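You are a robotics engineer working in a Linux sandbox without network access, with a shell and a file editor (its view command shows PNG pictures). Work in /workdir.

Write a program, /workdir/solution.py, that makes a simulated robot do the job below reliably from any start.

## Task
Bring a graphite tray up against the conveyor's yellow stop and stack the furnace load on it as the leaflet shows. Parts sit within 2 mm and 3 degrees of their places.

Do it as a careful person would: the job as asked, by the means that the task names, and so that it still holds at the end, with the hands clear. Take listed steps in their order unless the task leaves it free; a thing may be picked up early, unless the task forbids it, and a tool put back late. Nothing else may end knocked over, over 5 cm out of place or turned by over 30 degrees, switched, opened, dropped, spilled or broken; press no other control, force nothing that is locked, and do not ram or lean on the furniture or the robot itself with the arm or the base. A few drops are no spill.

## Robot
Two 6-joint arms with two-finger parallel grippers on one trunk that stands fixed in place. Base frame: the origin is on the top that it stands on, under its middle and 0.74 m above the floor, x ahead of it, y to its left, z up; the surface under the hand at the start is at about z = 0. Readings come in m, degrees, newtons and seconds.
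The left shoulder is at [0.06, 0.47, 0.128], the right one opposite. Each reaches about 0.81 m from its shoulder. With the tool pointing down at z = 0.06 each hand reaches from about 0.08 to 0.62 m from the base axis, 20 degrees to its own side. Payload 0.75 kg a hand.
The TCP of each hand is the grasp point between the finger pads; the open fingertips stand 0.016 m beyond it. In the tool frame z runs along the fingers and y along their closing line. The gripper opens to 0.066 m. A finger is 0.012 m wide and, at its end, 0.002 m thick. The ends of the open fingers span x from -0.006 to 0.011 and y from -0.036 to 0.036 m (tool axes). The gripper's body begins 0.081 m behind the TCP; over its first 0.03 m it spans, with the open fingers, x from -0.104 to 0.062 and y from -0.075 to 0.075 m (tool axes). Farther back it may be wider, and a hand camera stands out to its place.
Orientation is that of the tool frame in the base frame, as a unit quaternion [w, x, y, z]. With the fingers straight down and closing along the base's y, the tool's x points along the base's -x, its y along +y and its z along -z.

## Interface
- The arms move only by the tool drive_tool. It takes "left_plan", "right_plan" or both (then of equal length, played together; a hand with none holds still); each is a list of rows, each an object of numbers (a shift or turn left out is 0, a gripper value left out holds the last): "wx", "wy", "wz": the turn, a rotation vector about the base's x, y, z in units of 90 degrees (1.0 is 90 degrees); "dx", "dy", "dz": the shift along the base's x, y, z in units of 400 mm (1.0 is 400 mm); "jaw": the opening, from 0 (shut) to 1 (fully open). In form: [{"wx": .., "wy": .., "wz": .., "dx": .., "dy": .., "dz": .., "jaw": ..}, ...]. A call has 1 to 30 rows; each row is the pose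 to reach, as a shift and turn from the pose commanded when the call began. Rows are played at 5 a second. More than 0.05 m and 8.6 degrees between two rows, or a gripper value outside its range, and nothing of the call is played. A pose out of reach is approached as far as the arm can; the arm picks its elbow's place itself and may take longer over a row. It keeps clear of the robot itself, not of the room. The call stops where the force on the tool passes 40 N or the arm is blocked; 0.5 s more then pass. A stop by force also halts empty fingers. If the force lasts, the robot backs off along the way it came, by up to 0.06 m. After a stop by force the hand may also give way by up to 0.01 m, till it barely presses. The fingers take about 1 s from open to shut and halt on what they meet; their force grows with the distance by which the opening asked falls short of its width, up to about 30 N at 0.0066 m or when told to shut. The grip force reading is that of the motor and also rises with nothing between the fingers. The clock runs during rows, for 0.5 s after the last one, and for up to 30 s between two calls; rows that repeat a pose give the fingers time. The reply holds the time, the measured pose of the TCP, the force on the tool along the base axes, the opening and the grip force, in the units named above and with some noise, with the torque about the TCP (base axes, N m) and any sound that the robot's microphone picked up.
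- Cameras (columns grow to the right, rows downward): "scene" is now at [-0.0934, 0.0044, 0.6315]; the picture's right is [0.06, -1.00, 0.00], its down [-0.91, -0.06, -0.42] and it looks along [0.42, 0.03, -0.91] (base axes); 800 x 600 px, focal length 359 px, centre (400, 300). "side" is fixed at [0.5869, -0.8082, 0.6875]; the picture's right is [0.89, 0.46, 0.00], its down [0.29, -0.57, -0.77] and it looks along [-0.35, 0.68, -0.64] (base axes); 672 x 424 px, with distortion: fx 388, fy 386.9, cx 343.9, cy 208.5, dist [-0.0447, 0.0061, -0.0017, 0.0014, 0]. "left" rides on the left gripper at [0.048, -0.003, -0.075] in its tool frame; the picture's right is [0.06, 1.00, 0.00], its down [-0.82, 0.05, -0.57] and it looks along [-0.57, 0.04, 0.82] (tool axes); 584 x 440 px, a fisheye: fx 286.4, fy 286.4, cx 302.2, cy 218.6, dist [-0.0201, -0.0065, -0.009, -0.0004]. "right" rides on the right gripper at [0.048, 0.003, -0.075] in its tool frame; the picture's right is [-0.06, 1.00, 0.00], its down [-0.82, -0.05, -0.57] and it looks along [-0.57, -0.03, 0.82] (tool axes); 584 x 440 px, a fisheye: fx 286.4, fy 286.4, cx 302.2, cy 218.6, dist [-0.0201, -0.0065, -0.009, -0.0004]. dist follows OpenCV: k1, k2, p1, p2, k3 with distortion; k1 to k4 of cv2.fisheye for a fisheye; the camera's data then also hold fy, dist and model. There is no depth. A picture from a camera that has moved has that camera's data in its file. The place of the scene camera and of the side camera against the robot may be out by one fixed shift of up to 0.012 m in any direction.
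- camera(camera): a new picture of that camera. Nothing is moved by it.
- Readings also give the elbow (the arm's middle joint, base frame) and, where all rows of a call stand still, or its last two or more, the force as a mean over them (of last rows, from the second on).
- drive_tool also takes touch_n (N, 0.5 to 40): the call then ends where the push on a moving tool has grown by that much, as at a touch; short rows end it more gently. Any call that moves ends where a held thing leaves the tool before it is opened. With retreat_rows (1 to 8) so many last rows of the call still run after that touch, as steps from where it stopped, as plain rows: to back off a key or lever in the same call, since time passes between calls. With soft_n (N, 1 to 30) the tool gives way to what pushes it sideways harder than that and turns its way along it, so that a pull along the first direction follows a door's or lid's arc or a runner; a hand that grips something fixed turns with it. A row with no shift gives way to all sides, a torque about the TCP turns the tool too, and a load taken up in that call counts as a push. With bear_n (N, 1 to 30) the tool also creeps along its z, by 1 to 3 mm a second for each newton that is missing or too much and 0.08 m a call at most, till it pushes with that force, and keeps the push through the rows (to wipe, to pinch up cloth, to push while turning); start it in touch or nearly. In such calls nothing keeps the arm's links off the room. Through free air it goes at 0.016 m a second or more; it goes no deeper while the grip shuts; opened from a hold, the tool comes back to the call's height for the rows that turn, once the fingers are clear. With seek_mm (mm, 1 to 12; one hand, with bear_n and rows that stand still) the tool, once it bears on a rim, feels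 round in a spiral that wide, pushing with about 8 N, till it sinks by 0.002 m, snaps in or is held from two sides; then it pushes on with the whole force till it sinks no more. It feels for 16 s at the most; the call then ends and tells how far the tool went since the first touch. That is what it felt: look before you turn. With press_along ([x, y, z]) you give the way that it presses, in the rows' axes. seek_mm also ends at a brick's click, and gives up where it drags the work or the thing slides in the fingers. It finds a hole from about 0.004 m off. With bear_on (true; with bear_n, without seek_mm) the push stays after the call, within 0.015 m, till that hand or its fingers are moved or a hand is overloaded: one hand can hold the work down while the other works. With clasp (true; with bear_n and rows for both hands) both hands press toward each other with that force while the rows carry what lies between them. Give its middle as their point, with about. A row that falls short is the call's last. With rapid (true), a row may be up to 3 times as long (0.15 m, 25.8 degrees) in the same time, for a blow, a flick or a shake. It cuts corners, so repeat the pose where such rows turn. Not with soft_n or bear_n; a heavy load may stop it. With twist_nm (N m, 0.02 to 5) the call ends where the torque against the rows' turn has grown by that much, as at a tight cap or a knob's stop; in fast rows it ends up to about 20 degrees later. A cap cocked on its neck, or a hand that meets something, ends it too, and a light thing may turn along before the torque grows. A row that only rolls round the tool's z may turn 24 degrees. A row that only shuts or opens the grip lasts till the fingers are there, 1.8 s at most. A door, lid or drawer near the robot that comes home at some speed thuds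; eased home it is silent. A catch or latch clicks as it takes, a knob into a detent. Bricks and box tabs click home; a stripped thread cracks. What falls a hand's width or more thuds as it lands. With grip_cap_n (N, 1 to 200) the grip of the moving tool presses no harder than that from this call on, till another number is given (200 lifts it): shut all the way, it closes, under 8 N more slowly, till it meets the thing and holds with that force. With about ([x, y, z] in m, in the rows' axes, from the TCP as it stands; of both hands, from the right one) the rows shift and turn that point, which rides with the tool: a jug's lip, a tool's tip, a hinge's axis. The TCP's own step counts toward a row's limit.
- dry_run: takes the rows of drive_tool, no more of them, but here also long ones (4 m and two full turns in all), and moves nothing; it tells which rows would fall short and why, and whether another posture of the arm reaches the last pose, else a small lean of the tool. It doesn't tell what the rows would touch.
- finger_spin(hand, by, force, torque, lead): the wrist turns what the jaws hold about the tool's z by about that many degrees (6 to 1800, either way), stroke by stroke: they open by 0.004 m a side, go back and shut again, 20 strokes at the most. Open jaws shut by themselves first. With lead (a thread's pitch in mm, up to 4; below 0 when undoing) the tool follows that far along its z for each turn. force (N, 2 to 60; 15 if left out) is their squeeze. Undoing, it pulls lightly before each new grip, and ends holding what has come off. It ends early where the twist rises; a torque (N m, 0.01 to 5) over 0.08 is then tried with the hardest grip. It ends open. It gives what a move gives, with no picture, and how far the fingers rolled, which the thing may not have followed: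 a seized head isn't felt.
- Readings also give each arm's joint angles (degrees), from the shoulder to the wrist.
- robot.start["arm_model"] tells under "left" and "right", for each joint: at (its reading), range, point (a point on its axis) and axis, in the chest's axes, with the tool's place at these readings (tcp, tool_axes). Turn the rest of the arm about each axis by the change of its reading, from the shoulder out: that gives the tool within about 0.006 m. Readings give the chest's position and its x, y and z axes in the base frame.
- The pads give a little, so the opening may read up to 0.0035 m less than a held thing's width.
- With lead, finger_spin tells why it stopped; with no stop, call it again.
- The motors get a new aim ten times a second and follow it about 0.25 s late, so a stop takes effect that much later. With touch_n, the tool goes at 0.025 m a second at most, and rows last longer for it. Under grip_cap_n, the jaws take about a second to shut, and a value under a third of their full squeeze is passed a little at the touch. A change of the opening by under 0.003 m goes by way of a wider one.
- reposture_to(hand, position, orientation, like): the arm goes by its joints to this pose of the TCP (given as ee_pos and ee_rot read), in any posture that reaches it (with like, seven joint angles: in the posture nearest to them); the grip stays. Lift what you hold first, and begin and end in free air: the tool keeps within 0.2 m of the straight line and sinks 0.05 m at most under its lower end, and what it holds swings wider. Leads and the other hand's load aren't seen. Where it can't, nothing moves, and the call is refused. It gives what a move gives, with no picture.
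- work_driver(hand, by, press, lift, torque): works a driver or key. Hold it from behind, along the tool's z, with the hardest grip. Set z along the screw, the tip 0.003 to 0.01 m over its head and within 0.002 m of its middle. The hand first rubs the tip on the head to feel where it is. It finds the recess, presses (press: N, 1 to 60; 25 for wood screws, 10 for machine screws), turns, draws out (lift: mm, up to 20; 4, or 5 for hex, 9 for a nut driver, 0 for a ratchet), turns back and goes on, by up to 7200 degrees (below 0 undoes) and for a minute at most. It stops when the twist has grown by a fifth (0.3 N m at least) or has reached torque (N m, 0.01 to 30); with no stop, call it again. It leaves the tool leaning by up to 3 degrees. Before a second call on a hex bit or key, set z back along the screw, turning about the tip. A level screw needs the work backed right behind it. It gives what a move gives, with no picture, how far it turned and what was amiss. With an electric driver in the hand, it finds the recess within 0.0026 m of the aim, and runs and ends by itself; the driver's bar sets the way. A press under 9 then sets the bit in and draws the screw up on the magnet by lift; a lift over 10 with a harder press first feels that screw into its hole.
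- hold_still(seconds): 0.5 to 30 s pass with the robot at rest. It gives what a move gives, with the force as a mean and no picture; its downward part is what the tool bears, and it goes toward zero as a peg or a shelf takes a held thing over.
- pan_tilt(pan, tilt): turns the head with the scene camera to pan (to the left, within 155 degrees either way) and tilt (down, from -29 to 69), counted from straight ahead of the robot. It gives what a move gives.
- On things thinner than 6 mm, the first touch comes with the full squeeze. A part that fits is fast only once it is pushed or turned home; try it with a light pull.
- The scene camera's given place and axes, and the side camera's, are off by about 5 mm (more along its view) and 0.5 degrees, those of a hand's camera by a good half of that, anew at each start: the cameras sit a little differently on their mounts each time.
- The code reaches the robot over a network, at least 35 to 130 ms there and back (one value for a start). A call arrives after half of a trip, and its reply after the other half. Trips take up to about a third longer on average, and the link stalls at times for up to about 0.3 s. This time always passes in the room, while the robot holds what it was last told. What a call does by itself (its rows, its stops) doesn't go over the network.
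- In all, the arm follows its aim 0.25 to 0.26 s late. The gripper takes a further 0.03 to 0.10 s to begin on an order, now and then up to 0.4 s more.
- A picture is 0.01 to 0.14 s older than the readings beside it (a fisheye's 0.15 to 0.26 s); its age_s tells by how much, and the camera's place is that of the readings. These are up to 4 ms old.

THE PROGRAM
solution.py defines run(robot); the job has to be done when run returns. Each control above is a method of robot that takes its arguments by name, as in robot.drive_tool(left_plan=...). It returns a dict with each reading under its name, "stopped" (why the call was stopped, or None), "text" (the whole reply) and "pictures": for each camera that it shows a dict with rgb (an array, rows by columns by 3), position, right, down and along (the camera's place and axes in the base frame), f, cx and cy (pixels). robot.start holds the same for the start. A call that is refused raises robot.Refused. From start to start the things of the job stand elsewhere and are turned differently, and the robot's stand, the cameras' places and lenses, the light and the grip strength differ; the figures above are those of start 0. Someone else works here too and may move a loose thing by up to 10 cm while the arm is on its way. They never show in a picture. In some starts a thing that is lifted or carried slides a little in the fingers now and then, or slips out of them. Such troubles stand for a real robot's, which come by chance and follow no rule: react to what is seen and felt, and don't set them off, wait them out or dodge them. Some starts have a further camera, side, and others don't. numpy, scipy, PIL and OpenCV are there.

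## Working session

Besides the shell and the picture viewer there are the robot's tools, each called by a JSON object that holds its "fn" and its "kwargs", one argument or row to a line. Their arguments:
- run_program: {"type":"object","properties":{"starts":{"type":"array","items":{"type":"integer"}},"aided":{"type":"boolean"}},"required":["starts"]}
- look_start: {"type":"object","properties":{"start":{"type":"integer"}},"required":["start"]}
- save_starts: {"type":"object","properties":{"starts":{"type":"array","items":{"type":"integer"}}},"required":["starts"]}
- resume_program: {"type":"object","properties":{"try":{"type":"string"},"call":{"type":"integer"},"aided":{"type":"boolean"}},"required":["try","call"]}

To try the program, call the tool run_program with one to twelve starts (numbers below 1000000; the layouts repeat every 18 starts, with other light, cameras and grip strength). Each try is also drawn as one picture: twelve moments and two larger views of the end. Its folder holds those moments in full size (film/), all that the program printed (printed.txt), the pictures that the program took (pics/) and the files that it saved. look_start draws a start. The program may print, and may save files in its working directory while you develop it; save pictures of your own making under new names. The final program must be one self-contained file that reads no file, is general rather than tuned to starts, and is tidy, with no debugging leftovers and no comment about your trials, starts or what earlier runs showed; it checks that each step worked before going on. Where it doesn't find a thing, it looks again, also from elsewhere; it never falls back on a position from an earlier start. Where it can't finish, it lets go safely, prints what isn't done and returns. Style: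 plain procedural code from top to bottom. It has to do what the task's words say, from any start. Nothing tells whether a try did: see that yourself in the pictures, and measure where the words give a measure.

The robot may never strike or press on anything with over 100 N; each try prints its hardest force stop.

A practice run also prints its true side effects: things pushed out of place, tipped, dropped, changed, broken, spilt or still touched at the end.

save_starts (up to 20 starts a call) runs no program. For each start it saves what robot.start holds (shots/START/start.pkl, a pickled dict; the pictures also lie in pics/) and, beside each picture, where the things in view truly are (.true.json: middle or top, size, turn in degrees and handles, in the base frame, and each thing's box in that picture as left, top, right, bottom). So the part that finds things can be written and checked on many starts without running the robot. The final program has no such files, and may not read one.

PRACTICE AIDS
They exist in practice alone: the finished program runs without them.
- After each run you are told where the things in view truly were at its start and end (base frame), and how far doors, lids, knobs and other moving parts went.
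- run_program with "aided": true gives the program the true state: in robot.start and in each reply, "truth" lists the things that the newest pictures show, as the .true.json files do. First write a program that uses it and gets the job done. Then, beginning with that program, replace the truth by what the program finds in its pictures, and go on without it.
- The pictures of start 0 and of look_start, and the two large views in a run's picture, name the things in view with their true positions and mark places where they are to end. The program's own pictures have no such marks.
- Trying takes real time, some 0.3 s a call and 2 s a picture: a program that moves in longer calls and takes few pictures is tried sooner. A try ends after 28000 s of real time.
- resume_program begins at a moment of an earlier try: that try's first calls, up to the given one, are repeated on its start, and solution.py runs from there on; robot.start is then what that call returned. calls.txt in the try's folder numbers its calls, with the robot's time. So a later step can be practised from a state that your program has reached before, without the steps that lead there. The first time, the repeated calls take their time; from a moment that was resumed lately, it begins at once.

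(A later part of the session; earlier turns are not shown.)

View /workdir/tmp/m1.png

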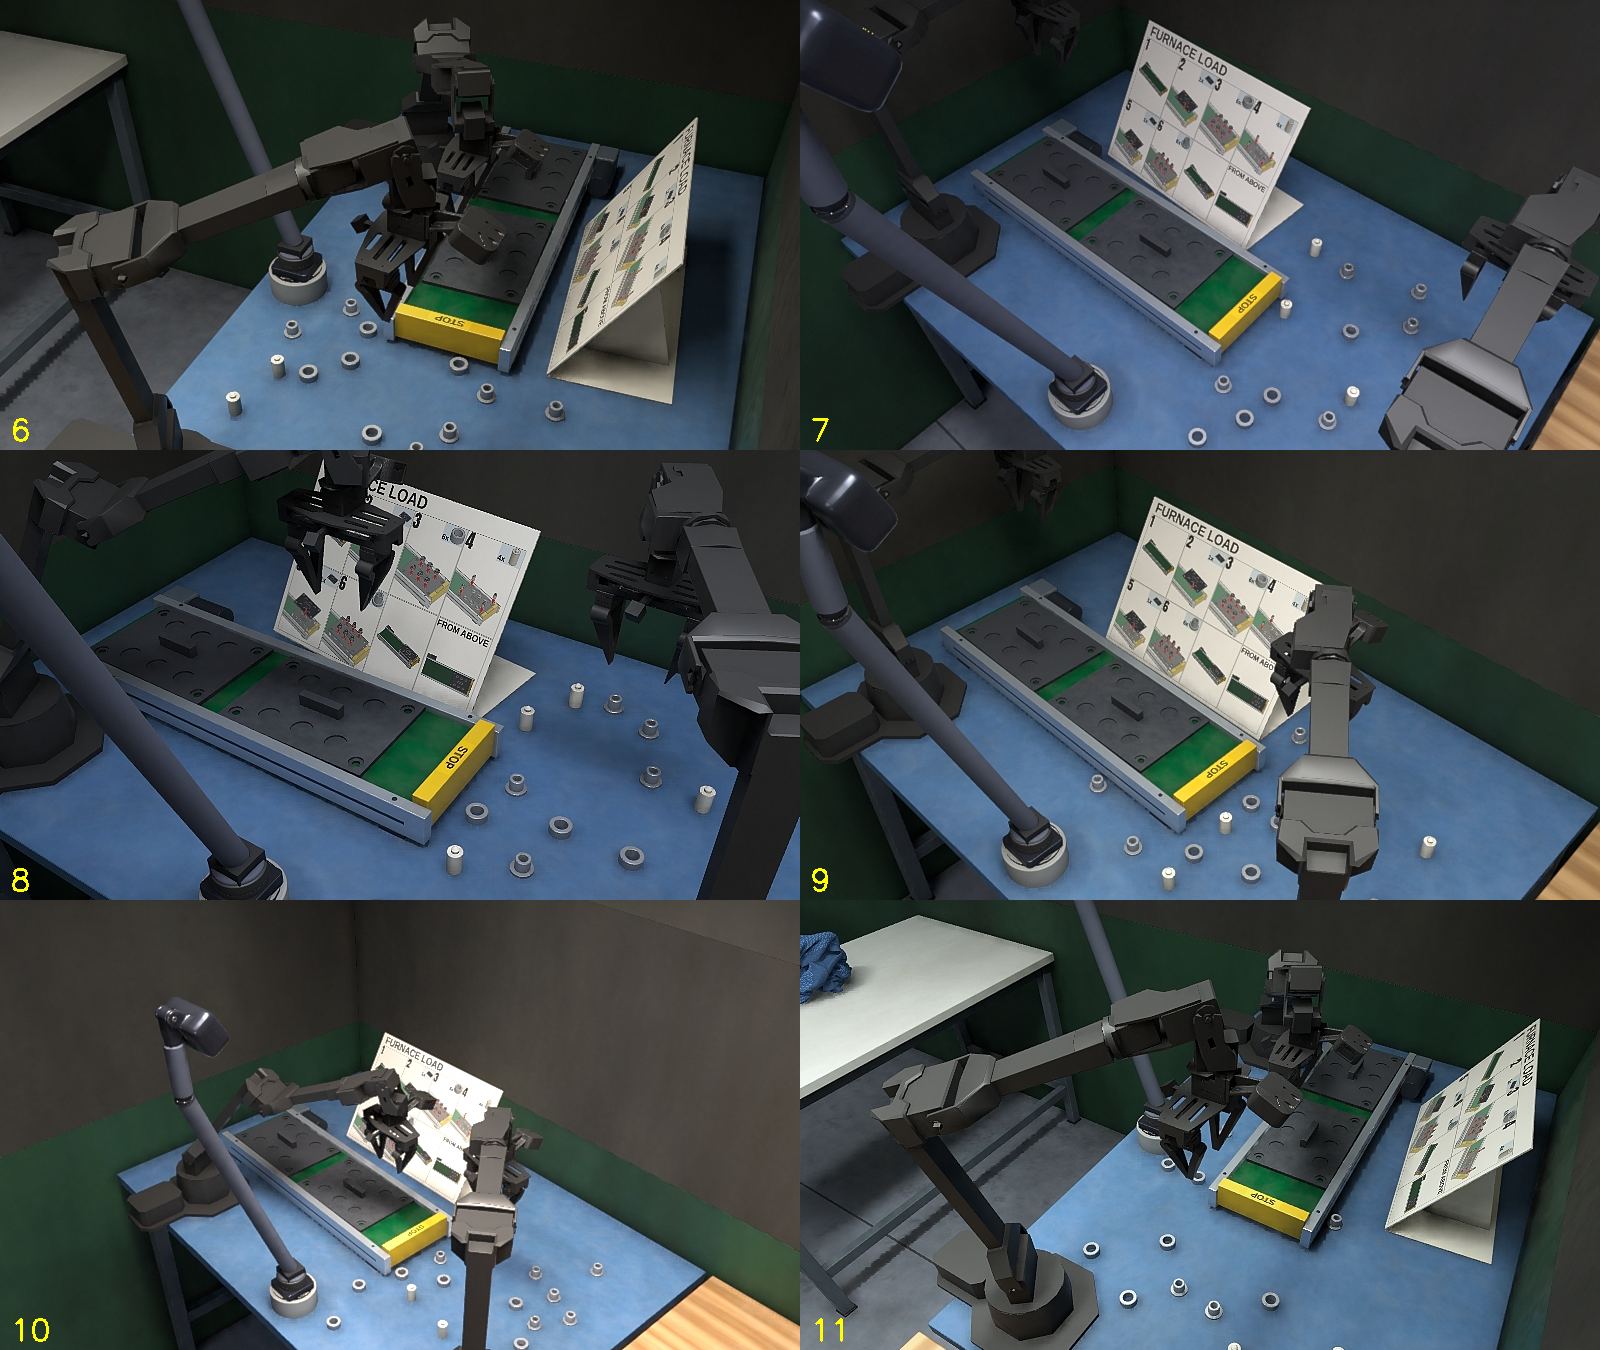

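View /workdir/tmp/m2.png

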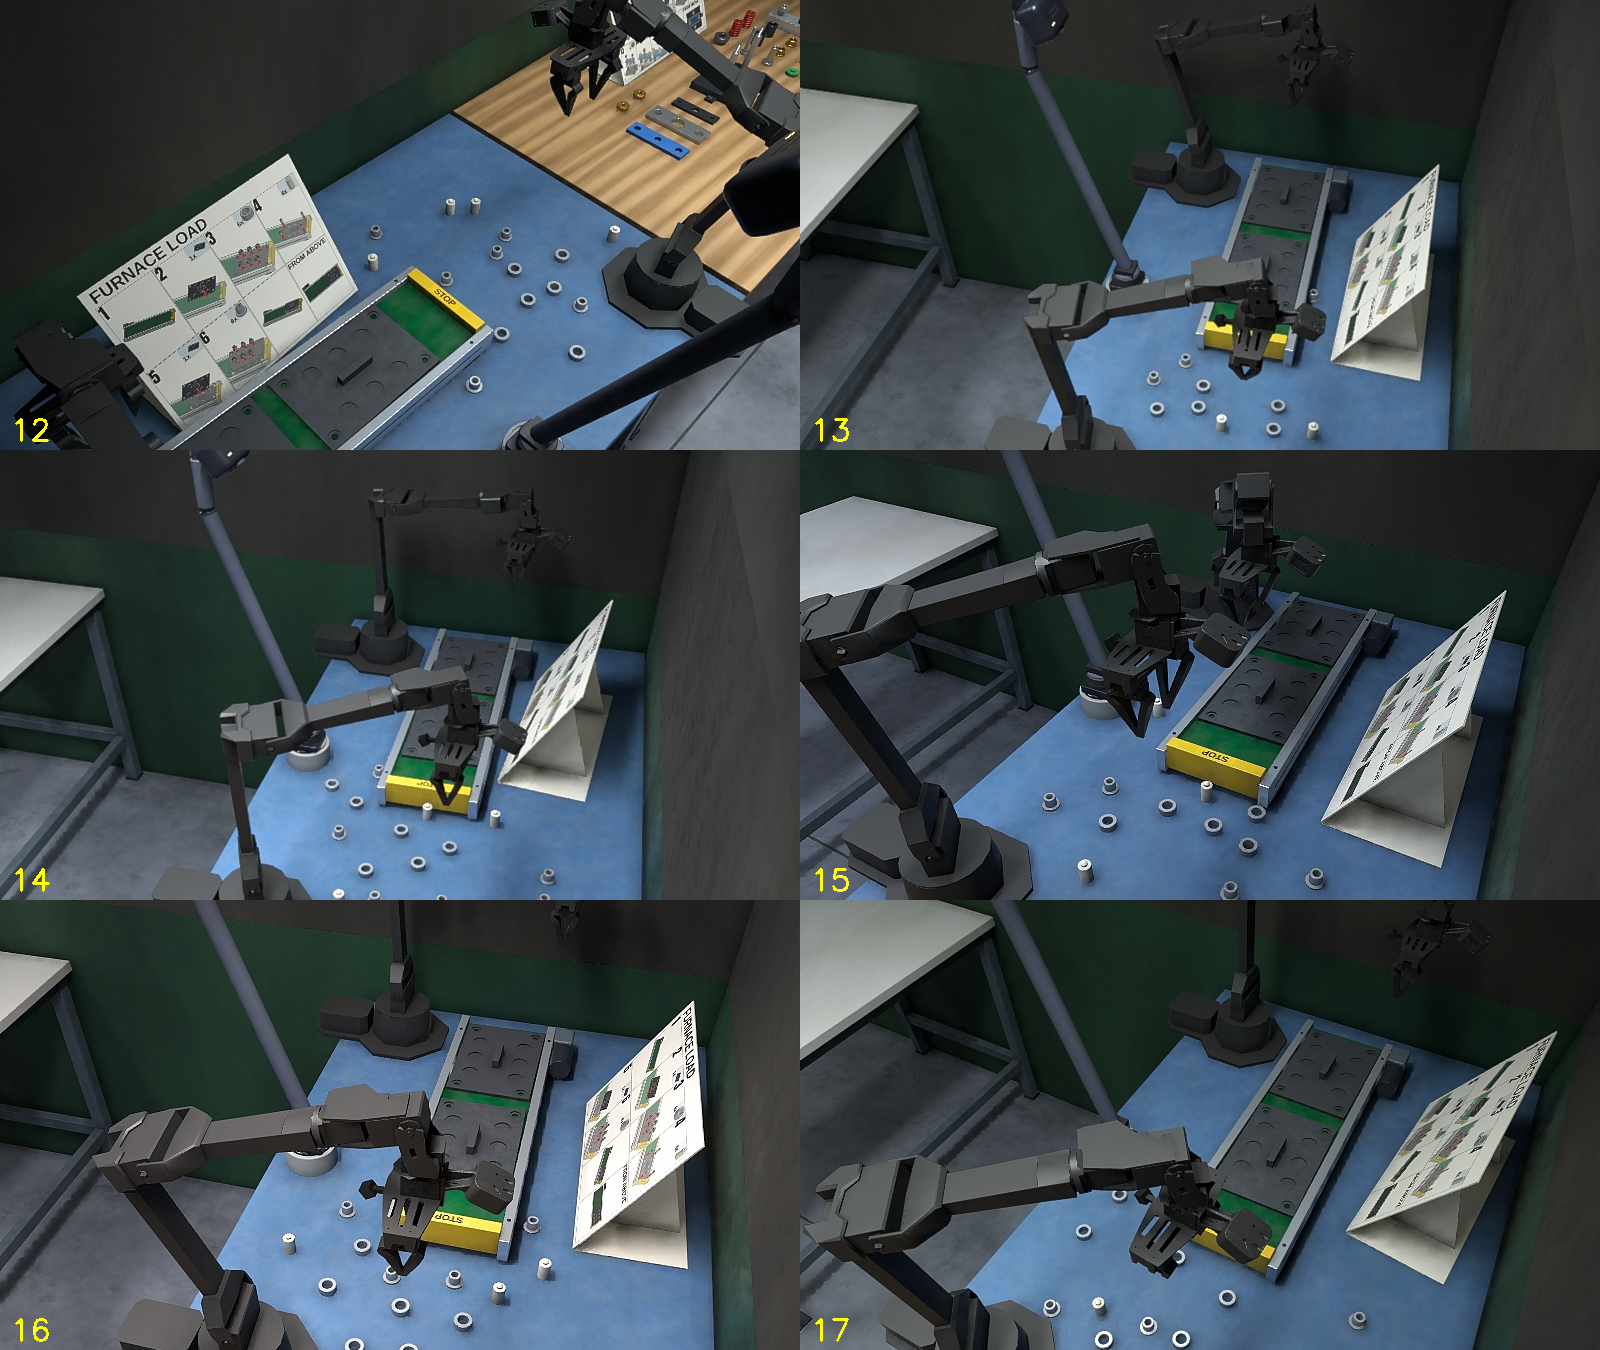

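```bash
cd /workdir; python3 -c "
import cv2, numpy as np
im=cv2.imread('shots/1/pics/000_scene.png')
src=np.float32([[18,303],[231,114],[326,258],[130,480]])
dst=np.float32([[0,0],[1400,0],[1400,1000],[0,1000]])
H=cv2.getPerspectiveTransform(src,dst)
cv2.imwrite('tmp/leaf.png',cv2.warpPerspective(im,H,(1400,1000),flags=cv2.INTER_CUBIC))
"
```

```text
(no output)
```

View /workdir/tmp/leaf.png

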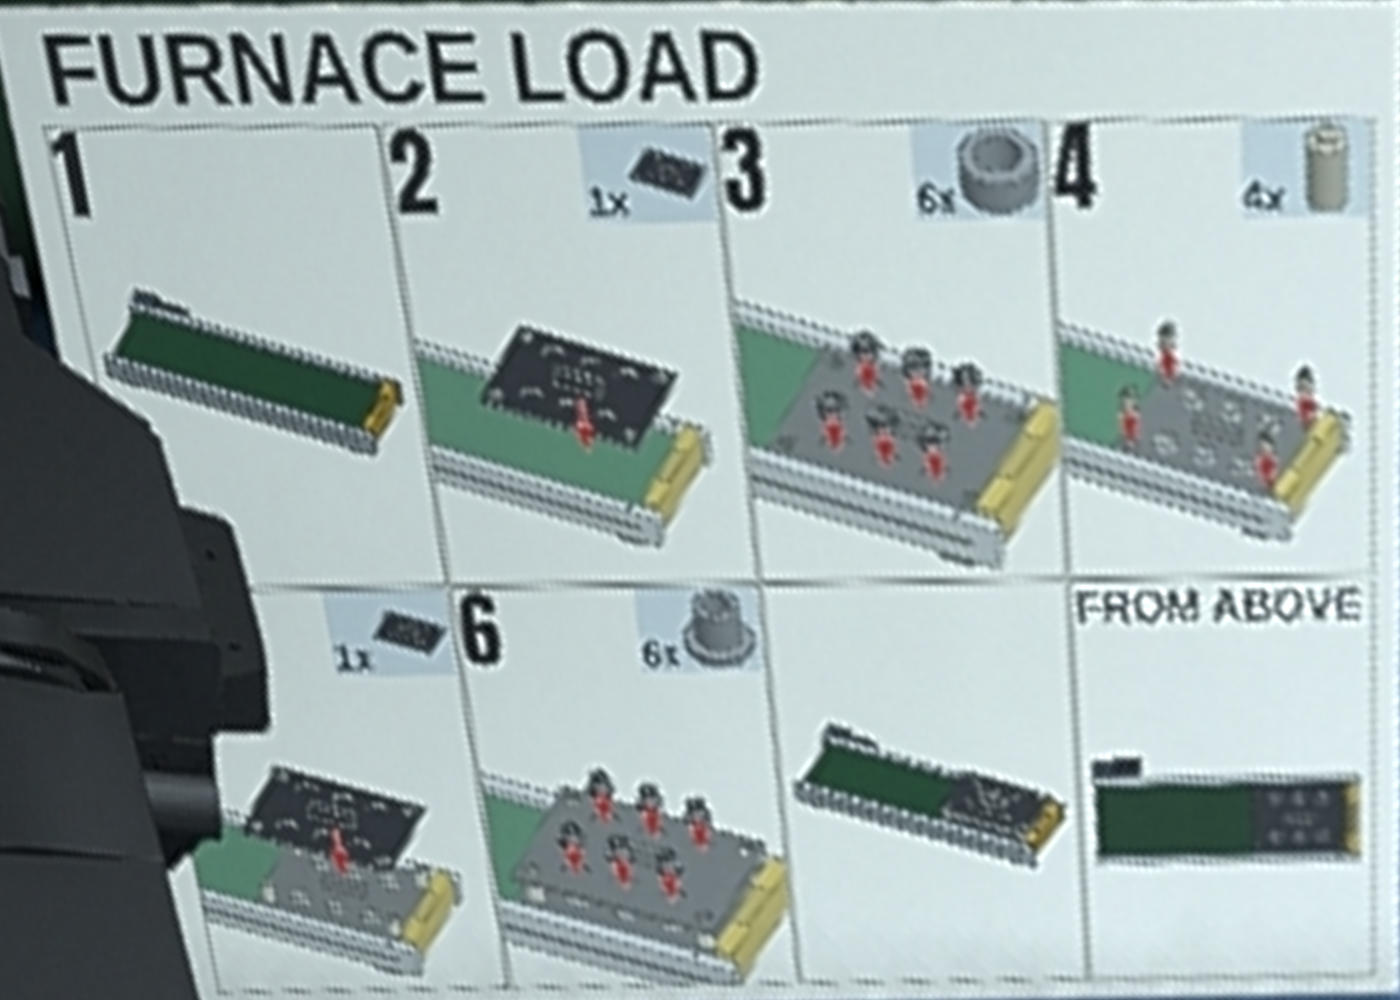

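{"fn": "look_start", "kwargs": {
  "start": 8
}}

```text
t: 0.0
left_ee_pos: [0.2831, 0.0541, 0.2764]
left_ee_rot: [-0.004, 0.004, 1.0, 0.008]
left_ft_force: [0.4, -0.5, -0.9]
left_moment: [-0.03, 0.01, 0.0]
left_grip_width: 0.0658
left_finger_force: 0.0
left_joint angles: [61.8, 29.2, 0.0, 38.1, 0.0, 113.7, 61.4]
left_elbow: [0.1529, 0.2945, 0.3595]
right_ee_pos: [0.3905, -0.2861, 0.2381]
right_ee_rot: [-0.006, -0.001, 1.0, -0.004]
right_ft_force: [0.8, 0.0, 0.4]
right_moment: [0.02, 0.03, -0.03]
right_grip_width: 0.0662
right_finger_force: 0.1
right_joint angles: [29.1, 4.3, 0.0, 82.9, 0.0, 93.7, 29.0]
right_elbow: [0.1309, -0.4284, 0.4247]
chest position: [-0.0, 0.0001, 0.128]
chest axes: [[1.0, -0.0004, 0.0], [0.0004, 1.0, 0.0], [0.0, 0.0, 1.0]]
pictures: runs/002_start8/pics/000_scene.png, runs/002_start8/pics/000_right.png, runs/002_start8/pics/000_left.png, runs/002_start8/pics/000_side.png
```

View /workdir/runs/002_start8/pics/000_scene.png

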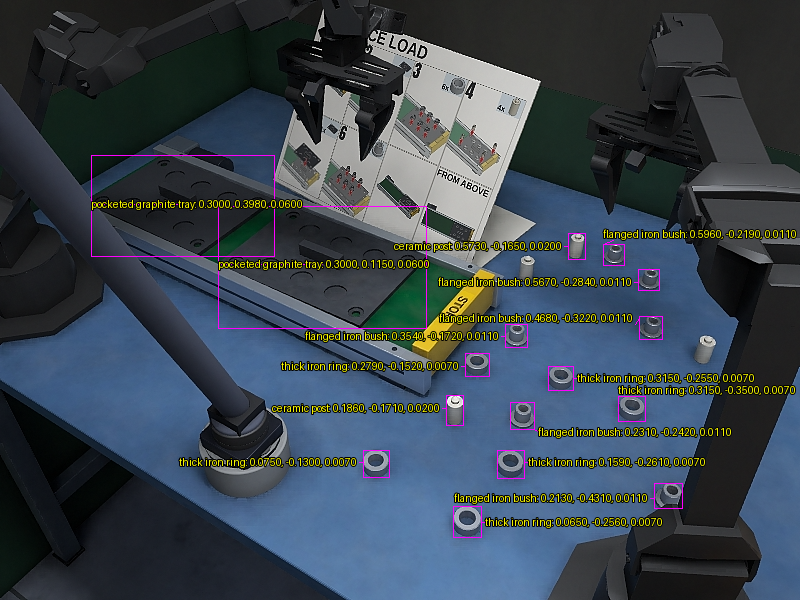

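View /workdir/shots/8/pics/000_scene.png

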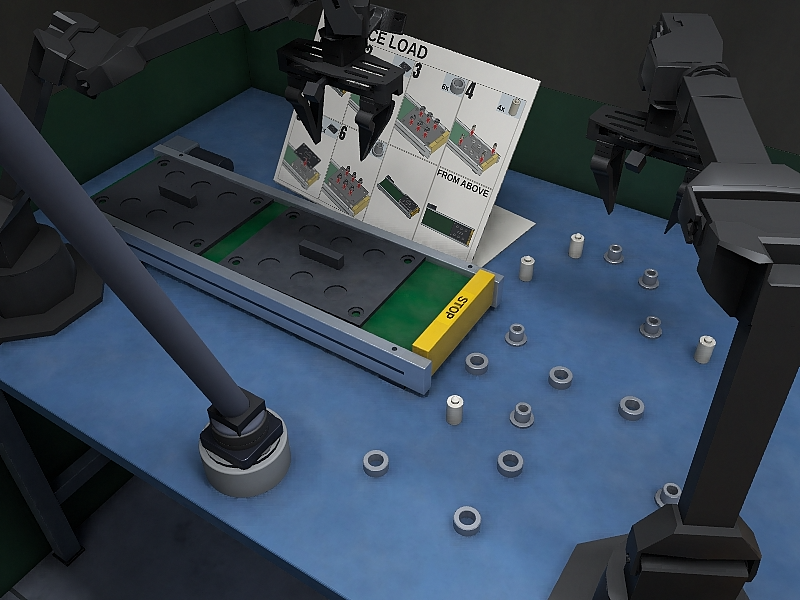

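```bash
cd /workdir; cat > solution.py <<'EOF'
import numpy as np, os, sys, pickle, time
from scipy.spatial.transform import Rotation as Rot

def pose(r, h):
    q = r[h + "_ee_rot"]
    return np.array(r[h + "_ee_pos"], float), Rot.from_quat([q[1], q[2], q[3], q[0]])

def down(yaw=0, tilt=0):
    return Rot.from_euler("z", yaw, degrees=True) * Rot.from_euler("y", 180 - tilt, degrees=True)

def run(robot):
    print(os.getcwd(), sys.version, os.listdir("."), os.path.exists("/workdir/shots"))
    print([a for a in dir(robot) if not a.startswith("_")])
    st = {"r": robot.start}
    log = []
    def go(h, p, R, jaw=None, hold=1, **kw):
        p0, R0 = pose(st["r"], h)
        d = np.array(p) - p0
        w = (R * R0.inv()).as_rotvec(degrees=True)
        n = int(max(1, np.ceil(np.linalg.norm(d) / 0.03), np.ceil(np.linalg.norm(w) / 7)))
        rows = []
        for i in list(range(1, n + 1)) + [n] * hold:
            s = i / n
            row = dict(zip(("dx", "dy", "dz", "wx", "wy", "wz"), map(float, np.r_[d * s / 0.4, w * s / 90])))
            if jaw is not None: row["jaw"] = jaw
            rows.append(row)
        st["r"] = r = robot.drive_tool(**{h + "_plan": rows}, **kw)
        p1, R1 = pose(r, h)
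        print("go", h, np.round(p, 4), "err mm", np.round((p1 - p) * 1000, 1), "rot", np.round((R1 * R.inv()).as_rotvec(degrees=True), 2), r["stopped"], r[h + "_ft_force"], list(r.get("pictures", {})), r["t"])
        return r
    def pic(c):
        r = robot.camera(camera=c)
        log.append((c, r))
        return r
    r = go("right", [0.3, -0.35, 0.25], down())
    print(r["text"]); print(r.keys())
    r = pic("right"); print(r["text"]); print(r.keys())
    for p, yaw, tilt in [([0.3, 0.115, 0.2], 0, 0), ([0.3, 0.115, 0.13], 0, 0), ([0.28, 0.115, 0.16], 0, -25), ([0.25, 0.03, 0.10], 0, -10), ([0.25, 0.02, 0.075], 0, 0),([0.30, 0.02, 0.11], 0, 0),
                         ([0.3, 0.115, 0.13], -90, 0), ([0.3, 0.115, 0.2], -90, 0), ([0.3, 0.25, 0.2], -90, 0), ([0.3, 0.4, 0.2], -90, 0), ([0.33, 0.2, 0.25], 0, 10), ([0.38, 0.15, 0.22], 0, 10), ([0.38, 0.05, 0.2], 0, 10), ([0.3, 0.4, 0.25], 0, 0)]:
        go("left", p, down(yaw, tilt)); go("left", p, down(yaw, tilt)); pic("left")
    for p, yaw, tilt in [([0.318, -0.312, 0.12], 0, 0), ([0.318, -0.312, 0.06], 0, 0), ([0.259, -0.205, 0.06], 0, 0), ([0.259, -0.205, 0.03], 0, 0), ([0.434, -0.37, 0.08], 0, 0), ([0.434, -0.37, 0.045], 0, 0),([0.3, -0.2, 0.12], 60, 20)]:
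        go("right", p, down(yaw, tilt)); go("right", p, down(yaw, tilt)); pic("right")
    pickle.dump(log, open("log.pkl", "wb"))
EOF
```

```text
(no output)
```

{"fn": "run_program", "kwargs": {
  "starts": [0],
  "aided": true
}}

```text
start 0: the program ran to its end; ended at 61 s after 65 calls; force stops 0; side effects: none; picture: runs/003_start0/film.png
truly, at the start (base frame, m): pocketed graphite tray middle [0.3, 0.115, 0.06], turned -89.0 degrees; pocketed graphite tray middle [0.3, 0.398, 0.06], turned -91.0 degrees; thick iron ring middle [0.259, -0.205, 0.007], turned -65.0 degrees; flanged iron bush middle [0.482, -0.214, 0.011], turned -36.0 degrees; thick iron ring middle [0.132, -0.152, 0.007], turned 174.0 degrees; flanged iron bush middle [0.133, -0.36, 0.011], turned 28.0 degrees; thick iron ring middle [0.241, -0.386, 0.007], turned -3.0 degrees; flanged iron bush middle [0.524, -0.361, 0.011], turned 65.0 degrees; thick iron ring middle [0.382, -0.226, 0.007], turned 37.0 degrees; flanged iron bush middle [0.475, -0.48, 0.011], turned -104.0 degrees; thick iron ring middle [0.411, -0.164, 0.007], turned 154.0 degrees; flanged iron bush middle [0.156, -0.229, 0.011], turned -54.0 degrees; thick iron ring middle [0.374, -0.313, 0.007], turned 77.0 degrees; flanged iron bush middle [0.434, -0.37, 0.011], turned -7.0 degrees; ceramic post middle [0.318, -0.312, 0.02], turned -16.0 degrees; ceramic post middle [0.318, -0.37, 0.02], turned -54.0 degrees
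truly, at the end (base frame, m): pocketed graphite tray middle [0.3, 0.115, 0.06], turned -89.0 degrees; pocketed graphite tray middle [0.3, 0.398, 0.06], turned -91.0 degrees; thick iron ring middle [0.259, -0.205, 0.007], turned -65.0 degrees; flanged iron bush middle [0.482, -0.214, 0.011], turned -36.0 degrees; thick iron ring middle [0.132, -0.152, 0.007], turned 174.0 degrees; flanged iron bush middle [0.133, -0.36, 0.011], turned 28.0 degrees; thick iron ring middle [0.241, -0.386, 0.007], turned -3.0 degrees; flanged iron bush middle [0.524, -0.361, 0.011], turned 65.0 degrees; thick iron ring middle [0.382, -0.226, 0.007], turned 37.0 degrees; flanged iron bush middle [0.475, -0.48, 0.011], turned -104.0 degrees; thick iron ring middle [0.411, -0.164, 0.007], turned 154.0 degrees; flanged iron bush middle [0.156, -0.229, 0.011], turned -54.0 degrees; thick iron ring middle [0.374, -0.313, 0.007], turned 77.0 degrees; flanged iron bush middle [0.434, -0.37, 0.011], turned -7.0 degrees; ceramic post middle [0.324, -0.317, 0.02], turned -41.0 degrees; ceramic post middle [0.318, -0.37, 0.02], turned -54.0 degrees
[-0.32  0.16  0.16] None [4.5, -2.0, 1.1] [] 27.3
go left [0.3 0.4 0.2] err mm [-0.8  1.  -0.6] rot [0.   0.16 0.16] None [3.7, -1.0, 0.8] [] 28.2
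go left [0.33 0.2  0.25] err mm [-2.1  2.2 -2.2] rot [ 1.5   0.24 -0.1 ] None [-3.0, 4.8, -3.1] [] 31.7
go left [0.33 0.2  0.25] err mm [-0.8 -0.6 -0.8] rot [0.33 0.24 0.14] None [-3.1, 2.4, -1.4] [] 32.7
go left [0.38 0.15 0.22] err mm [-0.8  0.2 -0.1] rot [-0.11  0.02 -0.01] None [-4.5, 3.9, -1.5] [] 34.1
go left [0.38 0.15 0.22] err mm [ 0.  -0.3 -0.3] rot [-0.23  0.02 -0.02] None [-4.3, 4.0, -1.8] [] 35.1
go left [0.38 0.05 0.2 ] err mm [ 1.6 -1.5 -1.4] rot [-0.01  0.13  0.11] None [-6.1, 9.5, -3.6] [] 36.7
go left [0.38 0.05 0.2 ] err mm [ 2.2 -0.1 -2.6] rot [ 0.56 -0.1   0.16] None [3.3, -4.7, 2.5] [] 37.7
go left [0.3  0.4  0.25] err mm [ 2.9 -0.1  7.2] rot [-0.69 -0.11 -0.  ] None [4.7, -1.6, 1.8] [] 41.1
go left [0.3  0.4  0.25] err mm [-1.1  0.9  0.2] rot [-0.34  0.23  0.11] None [4.2, -1.2, 3.4] [] 42.1
go right [ 0.318 -0.312  0.12 ] err mm [ 0.9 -0.5  4.3] rot [ 0.46 -0.23  0.11] None [1.1, -0.2, 2.9] [] 43.9
go right [ 0.318 -0.312  0.12 ] err mm [-0.3  0.3 -0.1] rot [-0.11  0.    0.23] None [0.4, 0.2, 3.2] [] 44.9
go right [ 0.318 -0.312  0.06 ] err mm [ 0.5 -0.3  0.4] rot [ 0.11 -0.11 -0.11] None [0.5, 0.0, 2.5] [] 46.1
go right [ 0.318 -0.312  0.06 ] err mm [ 0.1 -0.9 -1.4] rot [-0.11  0.23 -0.11] None [-1.3, -0.9, 0.2] [] 47.0
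go right [ 0.259 -0.205  0.06 ] err mm [-2.3 -2.4 -2.1] rot [-0.46  0.    0.11] None [-2.3, -3.3, 0.1] [] 48.9
go right [ 0.259 -0.205  0.06 ] err mm [-0.8  0.9 -1.6] rot [-0.23  0.    0.23] None [-3.2, -4.3, 0.3] [] 49.9
go right [ 0.259 -0.205  0.03 ] err mm [1.4 3.3 3.8] rot [ 0.46 -0.23 -0.11] None [0.8, 2.5, 3.8] [] 50.9
go right [ 0.259 -0.205  0.03 ] err mm [ 1.2  0.3 -0.5] rot [ 0.23  0.   -0.11] None [-0.6, 1.5, 3.5] [] 51.9
go right [ 0.434 -0.37   0.08 ] err mm [-2.6 -0.2 -4.8] rot [ 0.23  0.57 -0.23] None [-6.3, -1.2, -0.4] [] 54.5
go right [ 0.434 -0.37   0.08 ] err mm [-0.2 -0.4 -2.1] rot [-0.46  0.23  0.34] None [-4.7, -1.6, -1.1] [] 55.5
go right [ 0.434 -0.37   0.045] err mm [3.6 1.  6.3] rot [ 0.11 -0.46  0.  ] None [0.7, 0.5, 1.8] [] 56.7
go right [ 0.434 -0.37   0.045] err mm [-0.9 -0.8 -1.1] rot [ 0.11 -0.46 -0.11] None [1.4, 0.4, 1.9] [] 57.7
go right [ 0.3  -0.2   0.12] err mm [-1.8 -1.5 -8.2] rot [-1.26  1.37 -0.28] None [1.7, 1.4, -2.2] [] 60.3
go right [ 0.3  -0.2   0.12] err mm [0.3 0.6 1.4] rot [ 0.27 -0.12  0.53] None [2.8, 2.2, -2.0] [] 61.3
```

```bash
cd /workdir/runs/003_start0; ls . pics; head -c 5000 printed.txt; head -20 calls.txt
```

```text
.:
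calls.txt
film
film.png
log.pkl
pics
printed.txt
solution.py

pics:
000_left.json
000_left.png
000_right.json
000_right.png
000_scene.json
000_scene.png
000_side.json
000_side.png
002_right.json
002_right.png
005_left.json
005_left.png
009_left.json
009_left.png
012_left.json
012_left.png
016_left.json
016_left.png
019_left.json
019_left.png
023_left.json
023_left.png
026_left.json
026_left.png
030_left.json
030_left.png
033_left.json
033_left.png
037_left.json
037_left.png
041_left.json
041_left.png
044_left.json
044_left.png
047_left.json
047_left.png
051_left.json
051_left.png
055_right.json
055_right.png
058_right.json
058_right.png
062_right.json
062_right.png
065_right.json
065_right.png
069_right.json
069_right.png
072_right.json
072_right.png
076_right.json
076_right.png
/workdir/runs/003_start0 3.13.15 (main, Aug  5 2026, 12:25:43) [GCC 15.3.0] ['.link', 'solution.py', 'printed.txt', 'pics'] True
['Refused', 'start']
go right [ 0.3  -0.35  0.25] err mm [-0.9  0.3  2.9] rot [ 0.23 -0.46  0.  ] None [0.0, 0.0, 2.8] [] 1.0
t: 1.0
left_ee_pos: [0.2866, 0.0242, 0.2375]
left_ee_rot: [-0.004, 0.003, 1.0, 0.009]
left_ft_force: [-3.1, 8.1, -4.7]
left_moment: [-0.11, 0.0, 0.0]
left_grip_width: 0.0662
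left_finger_force: 0.1
left_joint angles: [63.0, 34.9, 0.0, 36.2, 0.0, 110.1, 62.7]
left_elbow: [0.1601, 0.2739, 0.3394]
right_ee_pos: [0.2991, -0.3497, 0.2529]
right_ee_rot: [0.004, 0.0, 1.0, 0.002]
right_ft_force: [0.0, 0.0, 2.8]
right_moment: [0.01, 0.14, 0.0]
right_grip_width: 0.0661
right_finger_force: 0.0
right_joint angles: [26.7, -17.5, 0.0, 103.5, 0.0, 93.5, 26.7]
right_elbow: [0.0289, -0.4838, 0.4294]
right joints allow a turn about the tool's z of: [140.0, -200.0]
chest position: [-0.0, 0.0001, 0.1278]
chest axes: [[1.0, 0.0, 0.0], [0.0, 1.0, 0.0], [0.0, 0.0, 1.0]]
head pan, tilt: [3.7, 65.3]
dict_keys(['stopped', 'text', 't', 'left_ee_pos', 'left_ee_rot', 'left_ft_force', 'left_moment', 'left_grip_width', 'left_finger_force', 'left_joint angles', 'left_elbow', 'right_ee_pos', 'right_ee_rot', 'right_ft_force', 'right_moment', 'right_grip_width', 'right_finger_force', 'right_joint angles', 'right_elbow', "right joints allow a turn about the tool's z of", 'chest position', 'chest axes', 'head pan, tilt', 'truth', 'pictures'])
taken
dict_keys(['stopped', 'text', 'taken', 'truth', 'pictures'])
go left [0.3   0.115 0.2  ] err mm [ 1.3 -1.9 -3.6] rot [0.23 0.57 0.34] None [5.1, -6.5, 1.8] [] 2.7
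go left [0.3   0.115 0.2  ] err mm [ 0.9  0.2 -0.5] rot [-0.11  0.11 -0.  ] None [4.2, -5.9, 0.4] [] 3.6
go left [0.3   0.115 0.13 ] err mm [-1.6  3.1 10.1] rot [-0.92 -0.8  -0.23] None [1.5, -1.2, 1.9] [] 5.1
go left [0.3   0.115 0.13 ] err mm [-1.2  2.2 -1.3] rot [ 0.11 -0.11 -0.23] None [-2.0, 3.9, 0.3] [] 6.0
go left [0.28  0.115 0.16 ] err mm [-1.3 -1.2 -0.7] rot [ 0.41 -0.18  0.26] None [-5.0, 5.1, -1.1] [] 7.7
go left [0.28  0.115 0.16 ] err mm [-0.4 -0.9 -0.4] rot [-0.06  0.18  0.25] None [-3.7, 3.6, -1.0] [] 8.6
go left [0.25 0.03 0.1 ] err mm [-1.5  1.5  0. ] rot [ 0.17  0.33 -0.7 ] None [-3.8, 6.7, -0.4] [] 10.2
go left [0.25 0.03 0.1 ] err mm [ 0.8  0.  -0.3] rot [ 0.35 -0.24  0.08] None [-2.4, 6.4, -0.3] [] 11.2
go left [0.25  0.02  0.075] err mm [ 2.6 -1.7  0.8] rot [-0.57  0.11 -0.23] None [2.3, -2.8, 1.9] [] 12.5
go left [0.25  0.02  0.075] err mm [ 1.2  1.3 -2.8] rot [0.11 0.11 0.46] None [1.4, -4.2, 1.3] [] 13.4
go left [0.3  0.02 0.11] err mm [-3.5 -1.   1.6] rot [ 0.11 -0.34  0.11] None [-3.6, 7.6, -1.1] [] 14.9
go left [0.3  0.02 0.11] err mm [ 0.7 -0.3  0.2] rot [ 0.11  0.   -0.46] None [-3.6, 8.8, -2.0] [] 15.8
go left [0.3   0.115 0.13 ] err mm [ 0.2 -2.9 -7.1] rot [1.22 2.03 0.16] None [4.4, -6.8, -0.2] [] 19.3
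go left [0.3   0.115 0.13 ] err mm [0.1 1.9 0.2] rot [-0.08  0.57 -0.08] None [4.2, -6.4, 0.3] [] 20.2
go left [0.3   0.115 0.2  ] err mm [ 2.2  2.  -2.7] rot [ 0.41  0.08 -0.16] None [0.8, -0.1, -2.8] [] 21.6
go left [0.3   0.115 0.2  ] err mm [ 0.5  0.2 -0.1] rot [ 0.24 -0.08  0.4 ] None [1.1, -2.3, -2.0] [] 22.6
go left [0.3  0.25 0.2 ] err mm [-1.6 -2.7  9.7] rot [-1.13 -0.32 -0.16] None [4.4, -4.8, 1.4] [] 24.5
go left [0.3  0.25 0.2 ] err mm [-1.   0.3  2.8] rot [-0.41 -0.57 -0.32] None [2.0, -1.1, 2.7] [] 25.4
go left [0.3 0.4 0.2] err mm [ 2.6 -1.2  0.7] rot [-0.32  0.16  0.16] None [4.5, -2.0, 1.1] [] 27.3
go left [0.3 0.4 0.2] err mm [-0.8  1.  -0.6] rot [0.   0.16 0.16] None [3.7, -1.0, 0.8] [] 28.2
go left [0.33 0.2  0.25] err mm [-2.1  2.2 -2.2] rot [ 1.5   0.24 -0.1 ] None [-3.0, 4.8, -3.1] [] 31.7
go left [0.33 0.2  0.25] err mm [-0.8 -0.6 -0.8] rot [0.33 0.24 0.14] None [-3.1, 2.4, -1.4] [] 32.7
go left [0.38 0.15 0.22] err mm [-0.8  0.2 -0.1] rot [-0.11  0.02 -0.01] None [-4.5, 3.9, -1.5] [] 34.1
go left [0.38 0.15 0.22] err mm [ 0.  -0.3 -0.3] rot [-0.23  0.02 -0.02] None [-4.3, 4.0, -1.8] [] 35.1
go left [0.38 0.05 0.2 ] err mm [ 1.6 -1.5 -1.4] rot [-0.01  0.13  0.11] None [-6.1, 9.5, -3.6] [] 36.7
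go left [0.38 0.05 0.2 ] err mm [ 2.2 -0.1 -2.6] rot [ 0.56 -0.1   0.16] None [3.3, -4.7, 2.5] [] 37.7
go left [0.3  0.4  0.25] err mm [ 2.9 -0.1  7.2] rot [-0.69 -0.11 -0.  ] None [4.7, -1.6, 1.8] [] 41.1
go left [0.3  0.4  0.25] err mm [-1.1  0.9  0.2] rot [-0.34  0.23  0.11] None [4.2, -1.2, 3.4] [] 42.1
go right [ 0.318 -0.312  0.12 ] err mm [ 0.9 -0.5  4.3] rot [ 0.46 -0.23  0.11] None [1.1, -0.2, 2.9] [] 43.9
go right [ 0.318 -0.312  0.12 ] err mm [-0.3  0.3 -0.1] rot [-0.11  0.    0.23] None [0.4, 0.2, 3.2] [] 44.9
go right [ 0.318 -0.312  0.06 ] err mm [ 0.5 -0.3  0.4] rot [ 0.11 -0.11 -0.11] None [0.5, 0.0, 2.5] [] 46.1
go right [ 0.318 -0.312  0.06 ] err mm [ 0.1 -0.9 -1.4] rot [-0.11  0.23 -0.11] None [-1.3, -0.9, 0.2] [] 47.0
go right [ 0.259 -0.205  0.06 ] err mm [-2.3 -2.4 -2.1] rot [-0.46  0.    0.11] None [-2.3, -3.3, 0.1] [] 48.91 1.0 s drive_tool
2 1.1 s camera
3 2.7 s drive_tool
4 3.6 s drive_tool
5 3.7 s camera
6 5.1 s drive_tool
7 6.0 s drive_tool
8 6.1 s camera
9 7.7 s drive_tool
10 8.6 s drive_tool
11 8.7 s camera
12 10.2 s drive_tool
13 11.2 s drive_tool
14 11.3 s camera
15 12.5 s drive_tool
16 13.4 s drive_tool
17 13.5 s camera
18 14.9 s drive_tool
19 15.8 s drive_tool
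20 15.9 s camera
```

View /workdir/runs/003_start0/film.png

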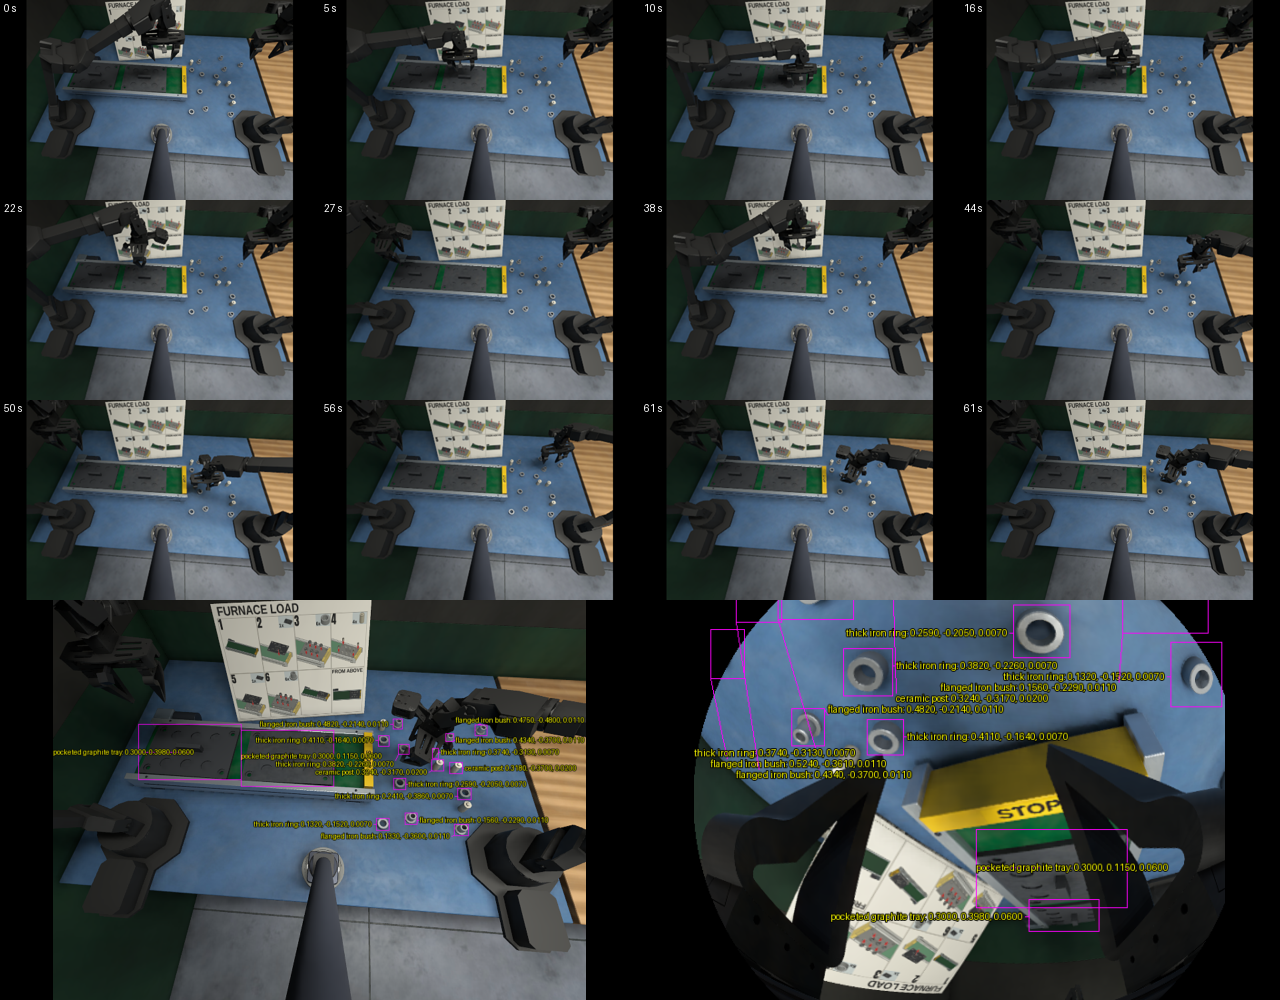

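```bash
cd /workdir; cat > mont.py <<'EOF'
import sys, cv2, numpy as np
def mont(files, out, cols=3, scale=1.0, gamma=1.0):
    ims=[]
    for f in files:
        im=cv2.imread(f) if isinstance(f,str) else f
        if gamma!=1: im=(255*(im/255.)**gamma).astype(np.uint8)
        if scale!=1: im=cv2.resize(im,None,fx=scale,fy=scale,interpolation=cv2.INTER_CUBIC if scale>1 else cv2.INTER_AREA)
        if isinstance(f,str): cv2.putText(im,f.split('/')[-1][:-4],(5,18),0,0.55,(0,255,255),1)
        ims.append(im)
    h=max(i.shape[0] for i in ims); w=max(i.shape[1] for i in ims)
    rows=(len(ims)+cols-1)//cols
    M=np.zeros((rows*h,cols*w,3),np.uint8)
    for k,i in enumerate(ims): M[k//cols*h:k//cols*h+i.shape[0],k%cols*w:k%cols*w+i.shape[1]]=i
    cv2.imwrite(out,M)
if __name__=="__main__":
    mont(sys.argv[5:],sys.argv[1],int(sys.argv[2]),float(sys.argv[3]),float(sys.argv[4]))
EOF
P=runs/003_start0/pics; python3 mont.py tmp/a.png 3 1 0.8 $P/005_left.png $P/009_left.png $P/012_left.png $P/016_left.png $P/019_left.png $P/023_left.png $P/026_left.png $P/030_left.png $P/037_left.png;  python3 mont.py tmp/b.png 3 1 1 $P/041_left.png $P/044_left.png $P/047_left.png $P/055_right.png $P/058_right.png $P/062_right.png $P/065_right.png $P/069_right.png $P/072_right.png
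```

```text
(no output)
```

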